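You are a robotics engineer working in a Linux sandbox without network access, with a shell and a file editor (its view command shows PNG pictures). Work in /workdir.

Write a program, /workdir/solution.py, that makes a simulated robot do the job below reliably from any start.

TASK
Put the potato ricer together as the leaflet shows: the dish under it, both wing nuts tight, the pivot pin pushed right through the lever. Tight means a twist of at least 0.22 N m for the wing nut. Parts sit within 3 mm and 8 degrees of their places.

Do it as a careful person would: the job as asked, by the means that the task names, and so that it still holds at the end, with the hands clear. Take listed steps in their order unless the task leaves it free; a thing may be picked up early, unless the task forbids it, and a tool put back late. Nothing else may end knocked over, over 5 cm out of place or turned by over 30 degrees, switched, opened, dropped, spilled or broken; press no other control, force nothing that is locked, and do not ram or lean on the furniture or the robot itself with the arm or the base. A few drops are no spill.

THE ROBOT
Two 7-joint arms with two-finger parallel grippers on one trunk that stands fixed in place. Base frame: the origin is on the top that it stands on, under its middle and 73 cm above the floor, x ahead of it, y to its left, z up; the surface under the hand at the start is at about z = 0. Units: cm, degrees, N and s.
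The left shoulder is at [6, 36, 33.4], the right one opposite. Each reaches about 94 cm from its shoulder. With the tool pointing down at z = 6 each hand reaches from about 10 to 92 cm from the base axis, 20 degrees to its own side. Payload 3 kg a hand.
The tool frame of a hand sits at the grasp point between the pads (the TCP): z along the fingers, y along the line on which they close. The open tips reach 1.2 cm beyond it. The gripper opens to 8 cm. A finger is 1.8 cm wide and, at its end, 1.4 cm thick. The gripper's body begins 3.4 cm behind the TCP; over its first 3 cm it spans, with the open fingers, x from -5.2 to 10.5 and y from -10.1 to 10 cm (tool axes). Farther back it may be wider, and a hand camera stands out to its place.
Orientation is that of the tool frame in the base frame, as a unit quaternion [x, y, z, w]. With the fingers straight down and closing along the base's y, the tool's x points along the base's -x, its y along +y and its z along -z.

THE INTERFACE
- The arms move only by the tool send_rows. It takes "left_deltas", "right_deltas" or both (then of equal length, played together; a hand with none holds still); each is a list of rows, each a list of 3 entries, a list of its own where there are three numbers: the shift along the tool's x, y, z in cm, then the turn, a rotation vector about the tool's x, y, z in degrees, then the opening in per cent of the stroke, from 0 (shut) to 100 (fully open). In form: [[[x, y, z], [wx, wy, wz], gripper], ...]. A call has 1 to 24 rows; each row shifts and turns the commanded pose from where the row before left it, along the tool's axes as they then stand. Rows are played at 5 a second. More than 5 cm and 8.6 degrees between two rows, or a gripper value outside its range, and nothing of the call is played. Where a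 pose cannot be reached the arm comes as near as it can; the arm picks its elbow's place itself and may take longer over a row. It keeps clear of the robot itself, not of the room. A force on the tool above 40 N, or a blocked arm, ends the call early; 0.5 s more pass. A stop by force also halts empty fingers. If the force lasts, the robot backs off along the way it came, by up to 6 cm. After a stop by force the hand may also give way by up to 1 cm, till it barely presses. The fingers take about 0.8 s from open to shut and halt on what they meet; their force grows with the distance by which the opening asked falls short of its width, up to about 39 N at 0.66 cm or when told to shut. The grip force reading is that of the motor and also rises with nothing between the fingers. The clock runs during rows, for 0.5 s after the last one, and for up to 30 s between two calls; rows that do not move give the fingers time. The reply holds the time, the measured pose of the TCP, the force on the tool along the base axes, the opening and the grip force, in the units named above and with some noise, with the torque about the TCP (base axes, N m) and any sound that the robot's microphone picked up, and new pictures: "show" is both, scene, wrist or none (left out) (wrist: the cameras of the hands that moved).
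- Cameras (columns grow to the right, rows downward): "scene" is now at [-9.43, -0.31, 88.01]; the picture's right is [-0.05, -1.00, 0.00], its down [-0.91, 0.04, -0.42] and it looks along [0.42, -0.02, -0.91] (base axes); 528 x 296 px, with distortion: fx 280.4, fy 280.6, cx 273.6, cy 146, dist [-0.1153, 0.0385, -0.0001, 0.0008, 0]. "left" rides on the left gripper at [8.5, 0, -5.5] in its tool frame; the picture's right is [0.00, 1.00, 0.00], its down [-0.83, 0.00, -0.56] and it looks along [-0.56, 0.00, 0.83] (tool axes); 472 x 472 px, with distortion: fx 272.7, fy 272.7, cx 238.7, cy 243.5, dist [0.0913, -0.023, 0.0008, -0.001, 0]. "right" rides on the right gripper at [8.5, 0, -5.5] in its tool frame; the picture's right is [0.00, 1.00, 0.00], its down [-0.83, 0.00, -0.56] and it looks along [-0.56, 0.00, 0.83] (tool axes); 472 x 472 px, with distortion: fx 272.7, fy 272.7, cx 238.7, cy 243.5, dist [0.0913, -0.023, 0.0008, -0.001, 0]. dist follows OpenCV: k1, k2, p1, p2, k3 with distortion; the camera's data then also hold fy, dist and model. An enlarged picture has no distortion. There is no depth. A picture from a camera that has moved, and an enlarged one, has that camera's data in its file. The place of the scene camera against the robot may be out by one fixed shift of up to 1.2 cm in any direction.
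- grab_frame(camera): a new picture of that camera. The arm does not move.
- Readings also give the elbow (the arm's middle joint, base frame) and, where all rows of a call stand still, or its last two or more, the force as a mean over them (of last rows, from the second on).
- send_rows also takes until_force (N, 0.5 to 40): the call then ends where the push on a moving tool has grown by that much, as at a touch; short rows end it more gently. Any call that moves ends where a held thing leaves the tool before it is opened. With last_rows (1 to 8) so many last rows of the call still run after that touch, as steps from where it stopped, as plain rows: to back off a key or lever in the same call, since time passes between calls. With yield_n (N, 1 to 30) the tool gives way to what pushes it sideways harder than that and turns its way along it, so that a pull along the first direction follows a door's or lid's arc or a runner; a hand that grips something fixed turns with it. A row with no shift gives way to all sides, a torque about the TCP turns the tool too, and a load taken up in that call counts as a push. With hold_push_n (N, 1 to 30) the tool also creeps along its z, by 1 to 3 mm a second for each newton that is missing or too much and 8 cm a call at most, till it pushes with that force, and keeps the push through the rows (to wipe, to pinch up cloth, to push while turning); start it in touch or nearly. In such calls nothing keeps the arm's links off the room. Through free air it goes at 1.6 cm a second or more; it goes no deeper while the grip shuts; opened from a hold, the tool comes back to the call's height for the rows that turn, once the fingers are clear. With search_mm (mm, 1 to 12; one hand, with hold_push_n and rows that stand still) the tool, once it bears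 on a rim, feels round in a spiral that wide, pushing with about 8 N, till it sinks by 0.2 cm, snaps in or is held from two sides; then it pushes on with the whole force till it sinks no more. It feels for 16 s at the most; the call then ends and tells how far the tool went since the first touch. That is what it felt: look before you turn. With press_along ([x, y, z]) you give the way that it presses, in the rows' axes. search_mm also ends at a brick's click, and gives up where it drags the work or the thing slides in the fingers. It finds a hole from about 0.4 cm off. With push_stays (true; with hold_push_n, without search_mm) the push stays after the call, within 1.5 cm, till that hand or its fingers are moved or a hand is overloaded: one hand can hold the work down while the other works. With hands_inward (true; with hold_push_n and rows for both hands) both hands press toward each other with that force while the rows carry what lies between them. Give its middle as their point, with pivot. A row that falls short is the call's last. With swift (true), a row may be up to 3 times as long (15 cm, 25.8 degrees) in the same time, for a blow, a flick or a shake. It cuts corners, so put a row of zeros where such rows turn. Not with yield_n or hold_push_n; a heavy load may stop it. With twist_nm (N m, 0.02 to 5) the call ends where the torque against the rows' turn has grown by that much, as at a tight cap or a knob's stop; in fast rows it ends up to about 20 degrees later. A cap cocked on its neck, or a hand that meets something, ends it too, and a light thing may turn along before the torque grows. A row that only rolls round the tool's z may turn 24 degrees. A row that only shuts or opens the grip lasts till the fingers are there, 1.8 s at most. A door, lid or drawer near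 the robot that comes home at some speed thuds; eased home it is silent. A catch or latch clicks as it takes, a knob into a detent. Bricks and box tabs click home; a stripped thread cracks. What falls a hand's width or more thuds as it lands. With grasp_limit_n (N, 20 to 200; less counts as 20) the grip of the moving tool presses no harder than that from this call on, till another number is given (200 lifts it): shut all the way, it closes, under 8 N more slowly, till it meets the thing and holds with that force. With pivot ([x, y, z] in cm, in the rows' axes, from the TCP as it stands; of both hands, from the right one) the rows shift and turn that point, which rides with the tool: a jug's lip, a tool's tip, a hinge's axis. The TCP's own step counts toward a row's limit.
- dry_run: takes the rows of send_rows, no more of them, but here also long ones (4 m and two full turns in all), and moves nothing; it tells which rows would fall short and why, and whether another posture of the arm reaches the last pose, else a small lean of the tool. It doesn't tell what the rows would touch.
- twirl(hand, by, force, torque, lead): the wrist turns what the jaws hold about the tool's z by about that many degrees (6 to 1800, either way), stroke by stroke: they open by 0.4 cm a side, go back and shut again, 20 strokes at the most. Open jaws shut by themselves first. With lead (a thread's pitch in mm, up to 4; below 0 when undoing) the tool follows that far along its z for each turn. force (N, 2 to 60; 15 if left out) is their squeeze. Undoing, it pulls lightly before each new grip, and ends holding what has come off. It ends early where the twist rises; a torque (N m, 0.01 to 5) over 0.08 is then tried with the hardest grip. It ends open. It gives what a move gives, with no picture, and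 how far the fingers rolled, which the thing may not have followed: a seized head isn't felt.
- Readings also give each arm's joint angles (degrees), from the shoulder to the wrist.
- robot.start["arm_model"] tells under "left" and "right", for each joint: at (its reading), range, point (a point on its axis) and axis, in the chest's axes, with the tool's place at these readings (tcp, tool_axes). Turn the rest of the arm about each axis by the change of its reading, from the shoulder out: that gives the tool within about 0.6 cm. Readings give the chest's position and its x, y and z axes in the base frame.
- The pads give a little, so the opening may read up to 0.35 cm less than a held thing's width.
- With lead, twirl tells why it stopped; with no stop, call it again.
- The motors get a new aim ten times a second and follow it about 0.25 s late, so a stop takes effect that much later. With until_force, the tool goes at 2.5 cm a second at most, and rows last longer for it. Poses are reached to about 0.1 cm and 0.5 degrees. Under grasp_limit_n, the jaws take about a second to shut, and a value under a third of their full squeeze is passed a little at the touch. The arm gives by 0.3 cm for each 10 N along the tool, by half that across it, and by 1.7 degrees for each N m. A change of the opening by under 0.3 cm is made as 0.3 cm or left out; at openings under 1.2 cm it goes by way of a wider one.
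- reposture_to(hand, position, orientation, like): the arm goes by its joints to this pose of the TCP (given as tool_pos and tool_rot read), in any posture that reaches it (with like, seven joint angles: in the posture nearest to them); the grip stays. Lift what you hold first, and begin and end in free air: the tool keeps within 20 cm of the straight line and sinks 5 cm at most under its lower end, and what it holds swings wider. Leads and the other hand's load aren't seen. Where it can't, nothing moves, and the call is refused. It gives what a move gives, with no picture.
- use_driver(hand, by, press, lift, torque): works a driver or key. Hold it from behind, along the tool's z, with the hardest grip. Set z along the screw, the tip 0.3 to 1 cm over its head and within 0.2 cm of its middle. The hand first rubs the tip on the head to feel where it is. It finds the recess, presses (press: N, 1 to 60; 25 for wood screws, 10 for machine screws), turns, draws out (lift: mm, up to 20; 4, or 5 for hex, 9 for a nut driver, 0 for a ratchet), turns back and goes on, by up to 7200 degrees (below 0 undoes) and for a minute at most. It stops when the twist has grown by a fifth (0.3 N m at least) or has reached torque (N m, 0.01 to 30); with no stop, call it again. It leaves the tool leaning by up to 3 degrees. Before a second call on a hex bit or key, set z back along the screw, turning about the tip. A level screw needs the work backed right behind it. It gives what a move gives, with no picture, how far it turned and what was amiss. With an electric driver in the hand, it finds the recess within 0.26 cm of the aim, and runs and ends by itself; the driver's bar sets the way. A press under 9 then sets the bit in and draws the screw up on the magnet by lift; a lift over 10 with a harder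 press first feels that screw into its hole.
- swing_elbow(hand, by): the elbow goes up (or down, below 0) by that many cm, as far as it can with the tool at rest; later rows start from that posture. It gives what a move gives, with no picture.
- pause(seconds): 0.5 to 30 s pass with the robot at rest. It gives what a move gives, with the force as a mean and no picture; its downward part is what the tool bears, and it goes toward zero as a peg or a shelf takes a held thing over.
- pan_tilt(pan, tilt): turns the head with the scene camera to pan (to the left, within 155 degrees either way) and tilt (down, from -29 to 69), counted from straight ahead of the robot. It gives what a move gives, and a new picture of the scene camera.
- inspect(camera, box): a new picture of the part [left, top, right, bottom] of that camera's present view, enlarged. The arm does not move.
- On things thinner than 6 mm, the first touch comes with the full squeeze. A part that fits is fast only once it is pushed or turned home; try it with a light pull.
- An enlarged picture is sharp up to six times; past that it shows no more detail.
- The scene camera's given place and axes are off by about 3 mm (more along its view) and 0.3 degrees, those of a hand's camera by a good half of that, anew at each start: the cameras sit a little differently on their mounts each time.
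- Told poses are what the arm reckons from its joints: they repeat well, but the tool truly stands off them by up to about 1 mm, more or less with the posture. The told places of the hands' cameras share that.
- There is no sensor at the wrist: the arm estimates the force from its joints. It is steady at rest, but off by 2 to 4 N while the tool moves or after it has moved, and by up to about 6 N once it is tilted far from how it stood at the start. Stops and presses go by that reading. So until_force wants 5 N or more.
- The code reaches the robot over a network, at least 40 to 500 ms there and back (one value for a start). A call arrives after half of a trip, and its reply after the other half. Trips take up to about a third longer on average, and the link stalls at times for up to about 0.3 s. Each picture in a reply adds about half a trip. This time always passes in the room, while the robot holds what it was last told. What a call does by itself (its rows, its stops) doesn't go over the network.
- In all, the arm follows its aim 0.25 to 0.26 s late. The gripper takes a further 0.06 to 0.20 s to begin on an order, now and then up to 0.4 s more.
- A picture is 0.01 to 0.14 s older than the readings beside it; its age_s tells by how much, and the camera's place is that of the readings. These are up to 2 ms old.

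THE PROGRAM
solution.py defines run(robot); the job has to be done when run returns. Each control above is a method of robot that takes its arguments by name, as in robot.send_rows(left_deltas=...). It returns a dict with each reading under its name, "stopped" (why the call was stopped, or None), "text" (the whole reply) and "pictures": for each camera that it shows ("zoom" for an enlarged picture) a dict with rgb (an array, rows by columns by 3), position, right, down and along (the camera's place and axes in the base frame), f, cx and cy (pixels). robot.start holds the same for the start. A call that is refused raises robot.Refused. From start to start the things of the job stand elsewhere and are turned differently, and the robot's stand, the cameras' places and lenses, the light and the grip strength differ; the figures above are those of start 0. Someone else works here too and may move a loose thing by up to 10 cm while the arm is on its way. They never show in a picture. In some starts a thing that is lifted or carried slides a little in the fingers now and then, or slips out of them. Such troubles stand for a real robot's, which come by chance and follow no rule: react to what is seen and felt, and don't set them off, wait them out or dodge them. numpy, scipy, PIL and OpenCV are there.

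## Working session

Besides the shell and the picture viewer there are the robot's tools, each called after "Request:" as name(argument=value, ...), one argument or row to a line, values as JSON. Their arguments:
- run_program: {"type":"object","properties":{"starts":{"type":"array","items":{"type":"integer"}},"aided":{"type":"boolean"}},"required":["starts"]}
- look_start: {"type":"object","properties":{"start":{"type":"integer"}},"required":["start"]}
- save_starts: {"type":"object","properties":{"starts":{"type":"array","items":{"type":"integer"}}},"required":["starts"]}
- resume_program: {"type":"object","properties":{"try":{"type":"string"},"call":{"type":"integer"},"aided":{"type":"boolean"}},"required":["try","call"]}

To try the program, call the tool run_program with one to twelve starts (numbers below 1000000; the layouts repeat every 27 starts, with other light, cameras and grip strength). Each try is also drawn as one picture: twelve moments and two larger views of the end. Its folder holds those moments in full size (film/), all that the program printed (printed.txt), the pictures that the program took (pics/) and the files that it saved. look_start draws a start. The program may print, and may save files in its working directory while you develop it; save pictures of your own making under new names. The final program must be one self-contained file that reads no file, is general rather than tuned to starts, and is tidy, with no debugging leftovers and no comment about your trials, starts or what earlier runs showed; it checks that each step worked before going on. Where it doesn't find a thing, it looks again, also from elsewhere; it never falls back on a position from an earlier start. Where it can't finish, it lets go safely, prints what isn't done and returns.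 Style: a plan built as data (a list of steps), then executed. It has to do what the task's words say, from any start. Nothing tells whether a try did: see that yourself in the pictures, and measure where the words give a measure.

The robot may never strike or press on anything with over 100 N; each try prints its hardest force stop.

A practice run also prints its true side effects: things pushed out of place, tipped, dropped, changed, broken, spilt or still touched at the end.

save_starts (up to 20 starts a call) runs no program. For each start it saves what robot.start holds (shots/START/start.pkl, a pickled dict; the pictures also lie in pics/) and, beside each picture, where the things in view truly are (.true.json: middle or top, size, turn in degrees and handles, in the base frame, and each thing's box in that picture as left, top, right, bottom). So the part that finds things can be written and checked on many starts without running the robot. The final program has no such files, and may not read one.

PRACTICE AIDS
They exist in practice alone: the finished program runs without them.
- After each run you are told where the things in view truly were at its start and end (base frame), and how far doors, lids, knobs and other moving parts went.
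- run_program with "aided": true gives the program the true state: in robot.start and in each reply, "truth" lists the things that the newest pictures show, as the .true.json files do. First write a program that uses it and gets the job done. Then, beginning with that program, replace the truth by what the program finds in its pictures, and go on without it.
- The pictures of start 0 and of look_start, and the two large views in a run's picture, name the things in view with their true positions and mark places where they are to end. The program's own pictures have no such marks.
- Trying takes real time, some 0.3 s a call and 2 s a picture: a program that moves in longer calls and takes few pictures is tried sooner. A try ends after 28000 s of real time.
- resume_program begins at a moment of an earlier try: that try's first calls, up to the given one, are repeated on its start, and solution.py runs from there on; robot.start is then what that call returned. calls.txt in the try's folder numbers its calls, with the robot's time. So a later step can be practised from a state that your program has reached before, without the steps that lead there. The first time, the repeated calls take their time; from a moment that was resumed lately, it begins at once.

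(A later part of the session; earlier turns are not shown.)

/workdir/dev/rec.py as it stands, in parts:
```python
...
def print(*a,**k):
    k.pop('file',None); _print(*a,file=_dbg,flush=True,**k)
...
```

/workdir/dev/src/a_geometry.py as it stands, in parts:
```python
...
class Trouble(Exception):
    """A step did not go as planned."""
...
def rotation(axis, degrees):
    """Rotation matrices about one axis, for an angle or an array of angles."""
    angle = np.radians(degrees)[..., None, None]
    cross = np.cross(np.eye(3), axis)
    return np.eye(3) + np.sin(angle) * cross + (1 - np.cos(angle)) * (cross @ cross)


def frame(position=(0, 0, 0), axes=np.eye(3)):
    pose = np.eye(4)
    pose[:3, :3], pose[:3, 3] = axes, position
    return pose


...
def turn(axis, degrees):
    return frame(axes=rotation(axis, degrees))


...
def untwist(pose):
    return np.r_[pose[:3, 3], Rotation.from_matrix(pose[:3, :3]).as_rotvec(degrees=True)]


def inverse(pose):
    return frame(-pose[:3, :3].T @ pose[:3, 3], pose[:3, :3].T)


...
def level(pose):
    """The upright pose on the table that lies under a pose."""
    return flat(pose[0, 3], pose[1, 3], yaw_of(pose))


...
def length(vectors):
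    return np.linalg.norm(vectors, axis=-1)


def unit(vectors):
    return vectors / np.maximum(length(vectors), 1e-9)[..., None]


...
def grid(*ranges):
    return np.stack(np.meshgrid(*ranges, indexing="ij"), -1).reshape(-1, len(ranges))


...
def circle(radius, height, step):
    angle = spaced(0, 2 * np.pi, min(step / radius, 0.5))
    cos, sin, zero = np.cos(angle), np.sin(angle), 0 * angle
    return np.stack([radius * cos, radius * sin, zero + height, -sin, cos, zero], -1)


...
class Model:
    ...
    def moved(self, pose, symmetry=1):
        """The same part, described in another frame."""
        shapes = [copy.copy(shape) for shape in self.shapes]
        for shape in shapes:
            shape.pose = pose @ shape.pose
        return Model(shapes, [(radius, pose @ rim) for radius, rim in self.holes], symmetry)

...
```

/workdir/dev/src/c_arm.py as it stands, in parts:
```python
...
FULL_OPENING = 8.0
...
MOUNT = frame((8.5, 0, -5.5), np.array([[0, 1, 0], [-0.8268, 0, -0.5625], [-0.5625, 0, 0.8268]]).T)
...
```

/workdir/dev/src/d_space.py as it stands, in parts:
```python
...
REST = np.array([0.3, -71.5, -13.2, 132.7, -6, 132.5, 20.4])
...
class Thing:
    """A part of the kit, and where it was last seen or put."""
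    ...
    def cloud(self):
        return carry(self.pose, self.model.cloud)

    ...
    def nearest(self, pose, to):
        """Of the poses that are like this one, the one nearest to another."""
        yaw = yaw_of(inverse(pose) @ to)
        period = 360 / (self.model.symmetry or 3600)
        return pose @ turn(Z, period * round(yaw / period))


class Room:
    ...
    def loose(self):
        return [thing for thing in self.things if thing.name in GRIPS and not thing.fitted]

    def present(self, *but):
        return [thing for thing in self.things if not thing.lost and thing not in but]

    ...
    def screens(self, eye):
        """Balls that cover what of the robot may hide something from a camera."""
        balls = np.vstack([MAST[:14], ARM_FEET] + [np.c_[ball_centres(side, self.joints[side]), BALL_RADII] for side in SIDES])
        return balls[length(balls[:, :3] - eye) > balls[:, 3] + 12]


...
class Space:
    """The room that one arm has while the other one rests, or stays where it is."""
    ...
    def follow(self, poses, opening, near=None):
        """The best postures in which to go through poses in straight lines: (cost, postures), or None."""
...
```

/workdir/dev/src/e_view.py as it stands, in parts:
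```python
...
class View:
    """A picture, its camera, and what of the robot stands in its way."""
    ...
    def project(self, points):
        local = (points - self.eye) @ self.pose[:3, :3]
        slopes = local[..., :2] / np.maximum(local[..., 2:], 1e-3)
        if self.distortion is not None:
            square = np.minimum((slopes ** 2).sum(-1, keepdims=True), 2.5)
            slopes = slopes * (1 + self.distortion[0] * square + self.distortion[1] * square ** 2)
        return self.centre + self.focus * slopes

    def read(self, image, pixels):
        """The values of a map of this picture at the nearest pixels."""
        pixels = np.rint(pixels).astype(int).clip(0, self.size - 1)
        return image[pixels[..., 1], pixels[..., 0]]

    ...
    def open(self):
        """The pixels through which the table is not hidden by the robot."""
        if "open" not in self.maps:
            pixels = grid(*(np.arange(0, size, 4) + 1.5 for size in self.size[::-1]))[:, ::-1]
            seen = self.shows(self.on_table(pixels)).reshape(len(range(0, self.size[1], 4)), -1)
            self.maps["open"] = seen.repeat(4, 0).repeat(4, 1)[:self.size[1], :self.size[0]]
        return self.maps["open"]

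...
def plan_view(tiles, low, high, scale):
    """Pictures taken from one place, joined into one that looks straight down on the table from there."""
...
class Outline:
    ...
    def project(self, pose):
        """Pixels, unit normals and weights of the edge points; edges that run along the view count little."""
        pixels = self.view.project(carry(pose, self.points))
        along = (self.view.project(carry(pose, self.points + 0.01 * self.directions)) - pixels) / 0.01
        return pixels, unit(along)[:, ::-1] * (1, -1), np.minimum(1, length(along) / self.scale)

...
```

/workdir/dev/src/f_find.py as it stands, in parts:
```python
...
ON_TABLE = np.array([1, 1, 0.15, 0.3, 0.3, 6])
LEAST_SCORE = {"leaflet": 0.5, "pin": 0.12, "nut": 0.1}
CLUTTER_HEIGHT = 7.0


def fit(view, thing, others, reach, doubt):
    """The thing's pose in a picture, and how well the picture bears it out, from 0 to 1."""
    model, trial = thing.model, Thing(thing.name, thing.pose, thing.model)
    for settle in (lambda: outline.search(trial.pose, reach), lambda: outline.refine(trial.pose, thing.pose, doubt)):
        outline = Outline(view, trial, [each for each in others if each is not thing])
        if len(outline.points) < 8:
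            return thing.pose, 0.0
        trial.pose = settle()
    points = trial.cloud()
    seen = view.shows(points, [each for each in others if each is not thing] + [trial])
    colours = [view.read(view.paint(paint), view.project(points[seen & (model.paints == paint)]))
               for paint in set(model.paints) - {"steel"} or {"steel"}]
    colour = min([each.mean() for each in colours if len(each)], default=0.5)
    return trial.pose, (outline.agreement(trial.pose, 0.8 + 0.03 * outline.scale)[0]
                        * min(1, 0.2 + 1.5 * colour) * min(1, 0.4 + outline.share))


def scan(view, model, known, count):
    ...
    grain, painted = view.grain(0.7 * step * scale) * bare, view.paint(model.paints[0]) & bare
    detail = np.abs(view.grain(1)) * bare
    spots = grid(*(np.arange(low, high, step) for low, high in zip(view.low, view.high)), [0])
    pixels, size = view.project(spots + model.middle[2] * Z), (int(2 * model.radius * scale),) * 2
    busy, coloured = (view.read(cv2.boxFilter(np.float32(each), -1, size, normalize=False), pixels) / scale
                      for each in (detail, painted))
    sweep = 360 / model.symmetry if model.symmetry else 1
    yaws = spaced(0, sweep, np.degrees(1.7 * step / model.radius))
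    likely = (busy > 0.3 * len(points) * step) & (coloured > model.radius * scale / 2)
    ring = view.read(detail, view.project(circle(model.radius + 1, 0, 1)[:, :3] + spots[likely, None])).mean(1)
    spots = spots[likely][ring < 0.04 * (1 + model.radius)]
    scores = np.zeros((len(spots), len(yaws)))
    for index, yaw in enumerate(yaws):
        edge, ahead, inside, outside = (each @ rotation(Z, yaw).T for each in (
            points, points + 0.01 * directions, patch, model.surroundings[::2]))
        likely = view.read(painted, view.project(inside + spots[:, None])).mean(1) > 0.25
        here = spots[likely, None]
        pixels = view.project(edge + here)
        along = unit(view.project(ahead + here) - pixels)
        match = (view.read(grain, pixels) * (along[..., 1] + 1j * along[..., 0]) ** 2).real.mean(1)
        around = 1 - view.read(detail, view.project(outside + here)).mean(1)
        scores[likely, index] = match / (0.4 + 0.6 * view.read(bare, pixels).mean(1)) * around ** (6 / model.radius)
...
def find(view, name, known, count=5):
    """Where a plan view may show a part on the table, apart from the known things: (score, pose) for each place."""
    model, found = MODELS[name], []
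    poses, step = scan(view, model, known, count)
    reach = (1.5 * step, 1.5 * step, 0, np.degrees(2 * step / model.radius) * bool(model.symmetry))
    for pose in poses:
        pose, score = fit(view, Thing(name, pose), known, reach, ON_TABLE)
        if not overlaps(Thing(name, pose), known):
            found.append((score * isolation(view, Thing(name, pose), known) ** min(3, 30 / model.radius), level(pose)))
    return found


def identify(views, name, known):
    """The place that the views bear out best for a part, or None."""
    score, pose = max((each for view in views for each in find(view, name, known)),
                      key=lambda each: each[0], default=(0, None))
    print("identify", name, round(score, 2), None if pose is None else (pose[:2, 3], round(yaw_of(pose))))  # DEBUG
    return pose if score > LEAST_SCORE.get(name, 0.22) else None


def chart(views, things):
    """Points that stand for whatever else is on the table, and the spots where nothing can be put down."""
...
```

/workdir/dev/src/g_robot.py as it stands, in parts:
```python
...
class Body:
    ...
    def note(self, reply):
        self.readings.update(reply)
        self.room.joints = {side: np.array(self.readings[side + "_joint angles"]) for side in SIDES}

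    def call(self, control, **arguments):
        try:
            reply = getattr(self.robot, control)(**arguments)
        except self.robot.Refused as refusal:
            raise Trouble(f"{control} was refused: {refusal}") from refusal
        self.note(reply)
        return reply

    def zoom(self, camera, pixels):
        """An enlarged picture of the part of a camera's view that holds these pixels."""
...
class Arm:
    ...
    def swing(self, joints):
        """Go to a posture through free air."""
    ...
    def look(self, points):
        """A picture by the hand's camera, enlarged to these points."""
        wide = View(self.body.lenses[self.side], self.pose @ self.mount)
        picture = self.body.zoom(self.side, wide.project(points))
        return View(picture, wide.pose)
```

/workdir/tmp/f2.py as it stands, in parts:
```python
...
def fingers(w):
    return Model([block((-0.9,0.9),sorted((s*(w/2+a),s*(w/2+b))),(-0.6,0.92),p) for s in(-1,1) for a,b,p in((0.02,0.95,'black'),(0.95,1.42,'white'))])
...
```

```bash
cd /workdir; python3 - <<'E'
s=open('dev/src/f_find.py').read()
a=s.index('    likely = (busy > 0.3'); b=s.index('    scores = np.zeros')
s=s[:a]+'''    likely = (busy > 0.3 * len(points) * step) & (coloured > model.radius * scale / 2)
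    spots = spots[likely]
    if model.radius < SMALL:
        ring = view.read(detail, view.project(circle(model.radius + 1, 0, 1)[:, :3] + spots[:, None])).mean(1)
        spots = spots[np.argsort(-busy[likely] * (1 - ring) ** 8)[:100000 // len(yaws)]]
'''+s[b:]
s=s.replace("** min(3, 30 / model.radius)","** min(3, 12 / model.radius)")
s=s.replace('CLUTTER_HEIGHT = 7.0\n','CLUTTER_HEIGHT = 7.0\nSMALL = 2.5\n')
s=s.replace('''for paint in set(model.paints) - {"steel"} or {"steel"}]''','''for paint in {shape.paint for shape in model.shapes[:2]}]''')
open('dev/src/f_find.py','w').write(s)
E
(time python3 tmp/v4.py) > tmp/v4.txt 2>&1 &
cat > dev/src/h_eyes.py <<'E'


# ---------------------------------------------------------------- looking

KIT = ["stand", "dish", "bridge", "cradle", "lever", "pin", "plunger", "sieve", "barrel", "spacer", "spacer", "nut", "nut"]
TABLE = ((-8, -85), (90, 85))
LOOKOUTS = [(16, 58), (16, -58), (12, 10), (40, 30), (40, -30), (12, -10)]
LOOKOUT_HEIGHT = 42.0
IN_HAND = np.array([0.4, 0.4, 0.12, 1.2, 1.2, 5])
ON_STAND = np.array([0.4, 0.4, 0.1, 0.2, 0.2, 1.5])


class Eyes:
    """Keeps the places of the things up to date."""

    def __init__(self, body, arms):
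        self.body, self.room, self.arms = body, body.room, arms
        self.mistaken = []

    def mosaic(self, camera, wide, low, high):
        """A plan view of a rectangle of the table, put together from enlarged pictures."""
        pixels = wide.project(grid(*zip(low, high), [0]))
        first, last = pixels.min(0).clip(0, wide.size), pixels.max(0).clip(0, wide.size)
        span = wide.size * min(1, wide.focus[0] / (10.5 * wide.eye[2] + 0 * first[0]) if camera == "scene" else 0.42)
        counts = np.ceil((last - first) / span / 0.95).clip(1).astype(int)
        corners = grid(*(np.linspace(*each) for each in zip(first, last - span, counts)))
        tiles = [View(self.body.zoom(camera, np.array([corner, corner + span])), wide.pose, wide.balls, wide.hand)
                 for corner in corners]
        return plan_view(tiles, low, high, 9)

    def overview(self):
        """The table as the head's camera sees it."""
        for arm in self.arms.values():
            arm.rest()
        picture = self.body.lenses["scene"] = self.body.call("pan_tilt", pan=0, tilt=64)["pictures"]["scene"]
        return self.mosaic("scene", View(picture, balls=self.room.screens(np.array(picture["position"]))), *TABLE)

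    def lookout(self, x, y):
        """The table round a spot as a hand's camera sees it from high up; None if no hand gets there."""
        arm = self.arms["left" if y > 0 else "right"]
        space, target, options = Space(self.room, arm.side), np.array([x, y, 0]), []
        for yaw, bearing, back in itertools.product(range(0, 360, 30), range(-90, 31, 30), (12, 20)):
            eye = target + rotation(Z, bearing * np.sign(y)) @ X * back + LOOKOUT_HEIGHT * Z
            along = unit(target - eye)
            right = unit(np.cross(along, rotation(Z, yaw) @ X))
            camera = frame(eye, np.array([right, np.cross(along, right), along]).T)
            options.append(space.follow([camera @ inverse(MOUNT)], FULL_OPENING, REST))
        best = min(filter(None, options), key=lambda each: each[0], default=None)
        if best is None:
            return None
        arm.swing(best[1][0])
        view = self.mosaic(arm.side, arm.view(), (x - 25, y - 30), (x + 25, y + 30))
        arm.rest()
        return view

    def add(self, views, name):
        pose = identify(views, name, self.room.present() + self.mistaken)
        if pose is not None:
            self.room.things.append(Thing(name, pose))
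        return pose is not None

    def survey(self):
        """Find the leaflets, the kit and the free places on the table."""
        self.room.things = []
        views = [self.overview()]
        if not any([self.add(views, "leaflet") for _ in range(2)]):
            raise Trouble("the leaflet was not found")
        missing = KIT
        for count, spot in enumerate(LOOKOUTS, 1):
            views += filter(None, [self.lookout(*spot)])
            if count >= 2:
                missing = [name for name in missing if not self.add(views, name)]
            if not missing:
                self.room.clutter, self.room.unusable = chart(views, self.room.things)
                return
        raise Trouble("not found: " + ", ".join(missing))

    def seek(self, thing):
        """Find a part that is not where it was thought to be."""
        spots = sorted(LOOKOUTS, key=lambda spot: length(spot - thing.pose[:2, 3]))
        views = [self.overview()]
        for count, spot in enumerate(spots, 1):
            views += filter(None, [self.lookout(*spot)])
            pose = identify(views, thing.name, self.room.present() + self.mistaken)
            if pose is not None:
                self.room.put(thing, pose)
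                return
        raise Trouble(f"the {thing.name} was not found")

    def locate(self, arm, thing):
        """Find a part on the table exactly, from close above where it was thought to be."""
        spot, reach = thing.pose[:2, 3], 11 + thing.model.radius
        picture = arm.look(grid(*zip(spot - reach, spot + reach), [0]))
        view = plan_view([picture], spot - reach, spot + reach, 12)
        others = self.room.present(thing)
        for each in others:
            if each in self.room.loose() and length(each.pose[:2, 3] - spot) < reach:
                pose, score = fit(view, each, others + [thing], (1.6, 1.6, 0, 0), ON_TABLE)
                each.pose = level(pose) if score > 0.2 else each.pose
        pose = identify([view], thing.name, others)
        if pose is None:
            thing.lost = True
            raise Trouble(f"the {thing.name} is not where it was thought to be")
        thing.pose = thing.nearest(pose, thing.pose)
        pose, score = fit(arm.look(thing.cloud(), 1), thing, others, (0.4, 0.4, 0, 3 * bool(thing.model.symmetry)), ON_TABLE)
        self.room.put(thing, level(pose))
        note("located", thing, score)  # DEBUG

    def gauge_hold(self, arm):
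        """Measure how the held part sits in the fingers."""
        thing, jaws = arm.held, arm.pose @ turn(X, 90)
        inside = inverse(jaws) @ thing.pose
        shape = Thing(thing.name, jaws, thing.model.moved(inside))
        pose, score = fit(arm.look(thing.cloud(), 1), shape, [], (0.7, 0.7, 0.2, 6), IN_HAND)
        print("hold", thing.name, untwist(inverse(jaws) @ pose), round(score, 2))  # DEBUG
        thing.pose = pose @ inside
        arm.hold = inverse(arm.pose) @ thing.pose
        note("held", thing, score)  # DEBUG

    def gauge_stand(self, arm, guide):
        """Correct the place of the stand, and of all that is on it, by one part of it."""
        view = arm.look(guide.cloud(), 1)
        others = [each for each in self.room.present(guide) if each.name != "stand"]
        pose, score = fit(view, guide, others, (0.7, 0.7, 0, 2 * bool(guide.model.symmetry)), ON_STAND)
        print("guide", guide.name, untwist(inverse(guide.pose) @ pose), round(score, 2))  # DEBUG
        if score > 0.1:
            self.room.move_stand(level(pose) @ inverse(level(guide.pose)))
        note("stand", self.room.stand, score)  # DEBUG

    def check_seat(self, arm, thing, tilt):
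        """Make sure that a part that was let go sits where it should."""
        view = arm.look(thing.cloud(), 1)
        pose, score = fit(view, thing, self.room.present(), (0.6, 0.6, 0.6, 0), np.array([0.3, 0.3, 0.3, tilt, tilt, 2]))
        print("seat", thing.name, untwist(inverse(thing.pose) @ pose), round(score, 2))  # DEBUG
        note("seated", thing, score)  # DEBUG
E
sleep 150; cat tmp/v4.txt
```

```text
(no output)
```

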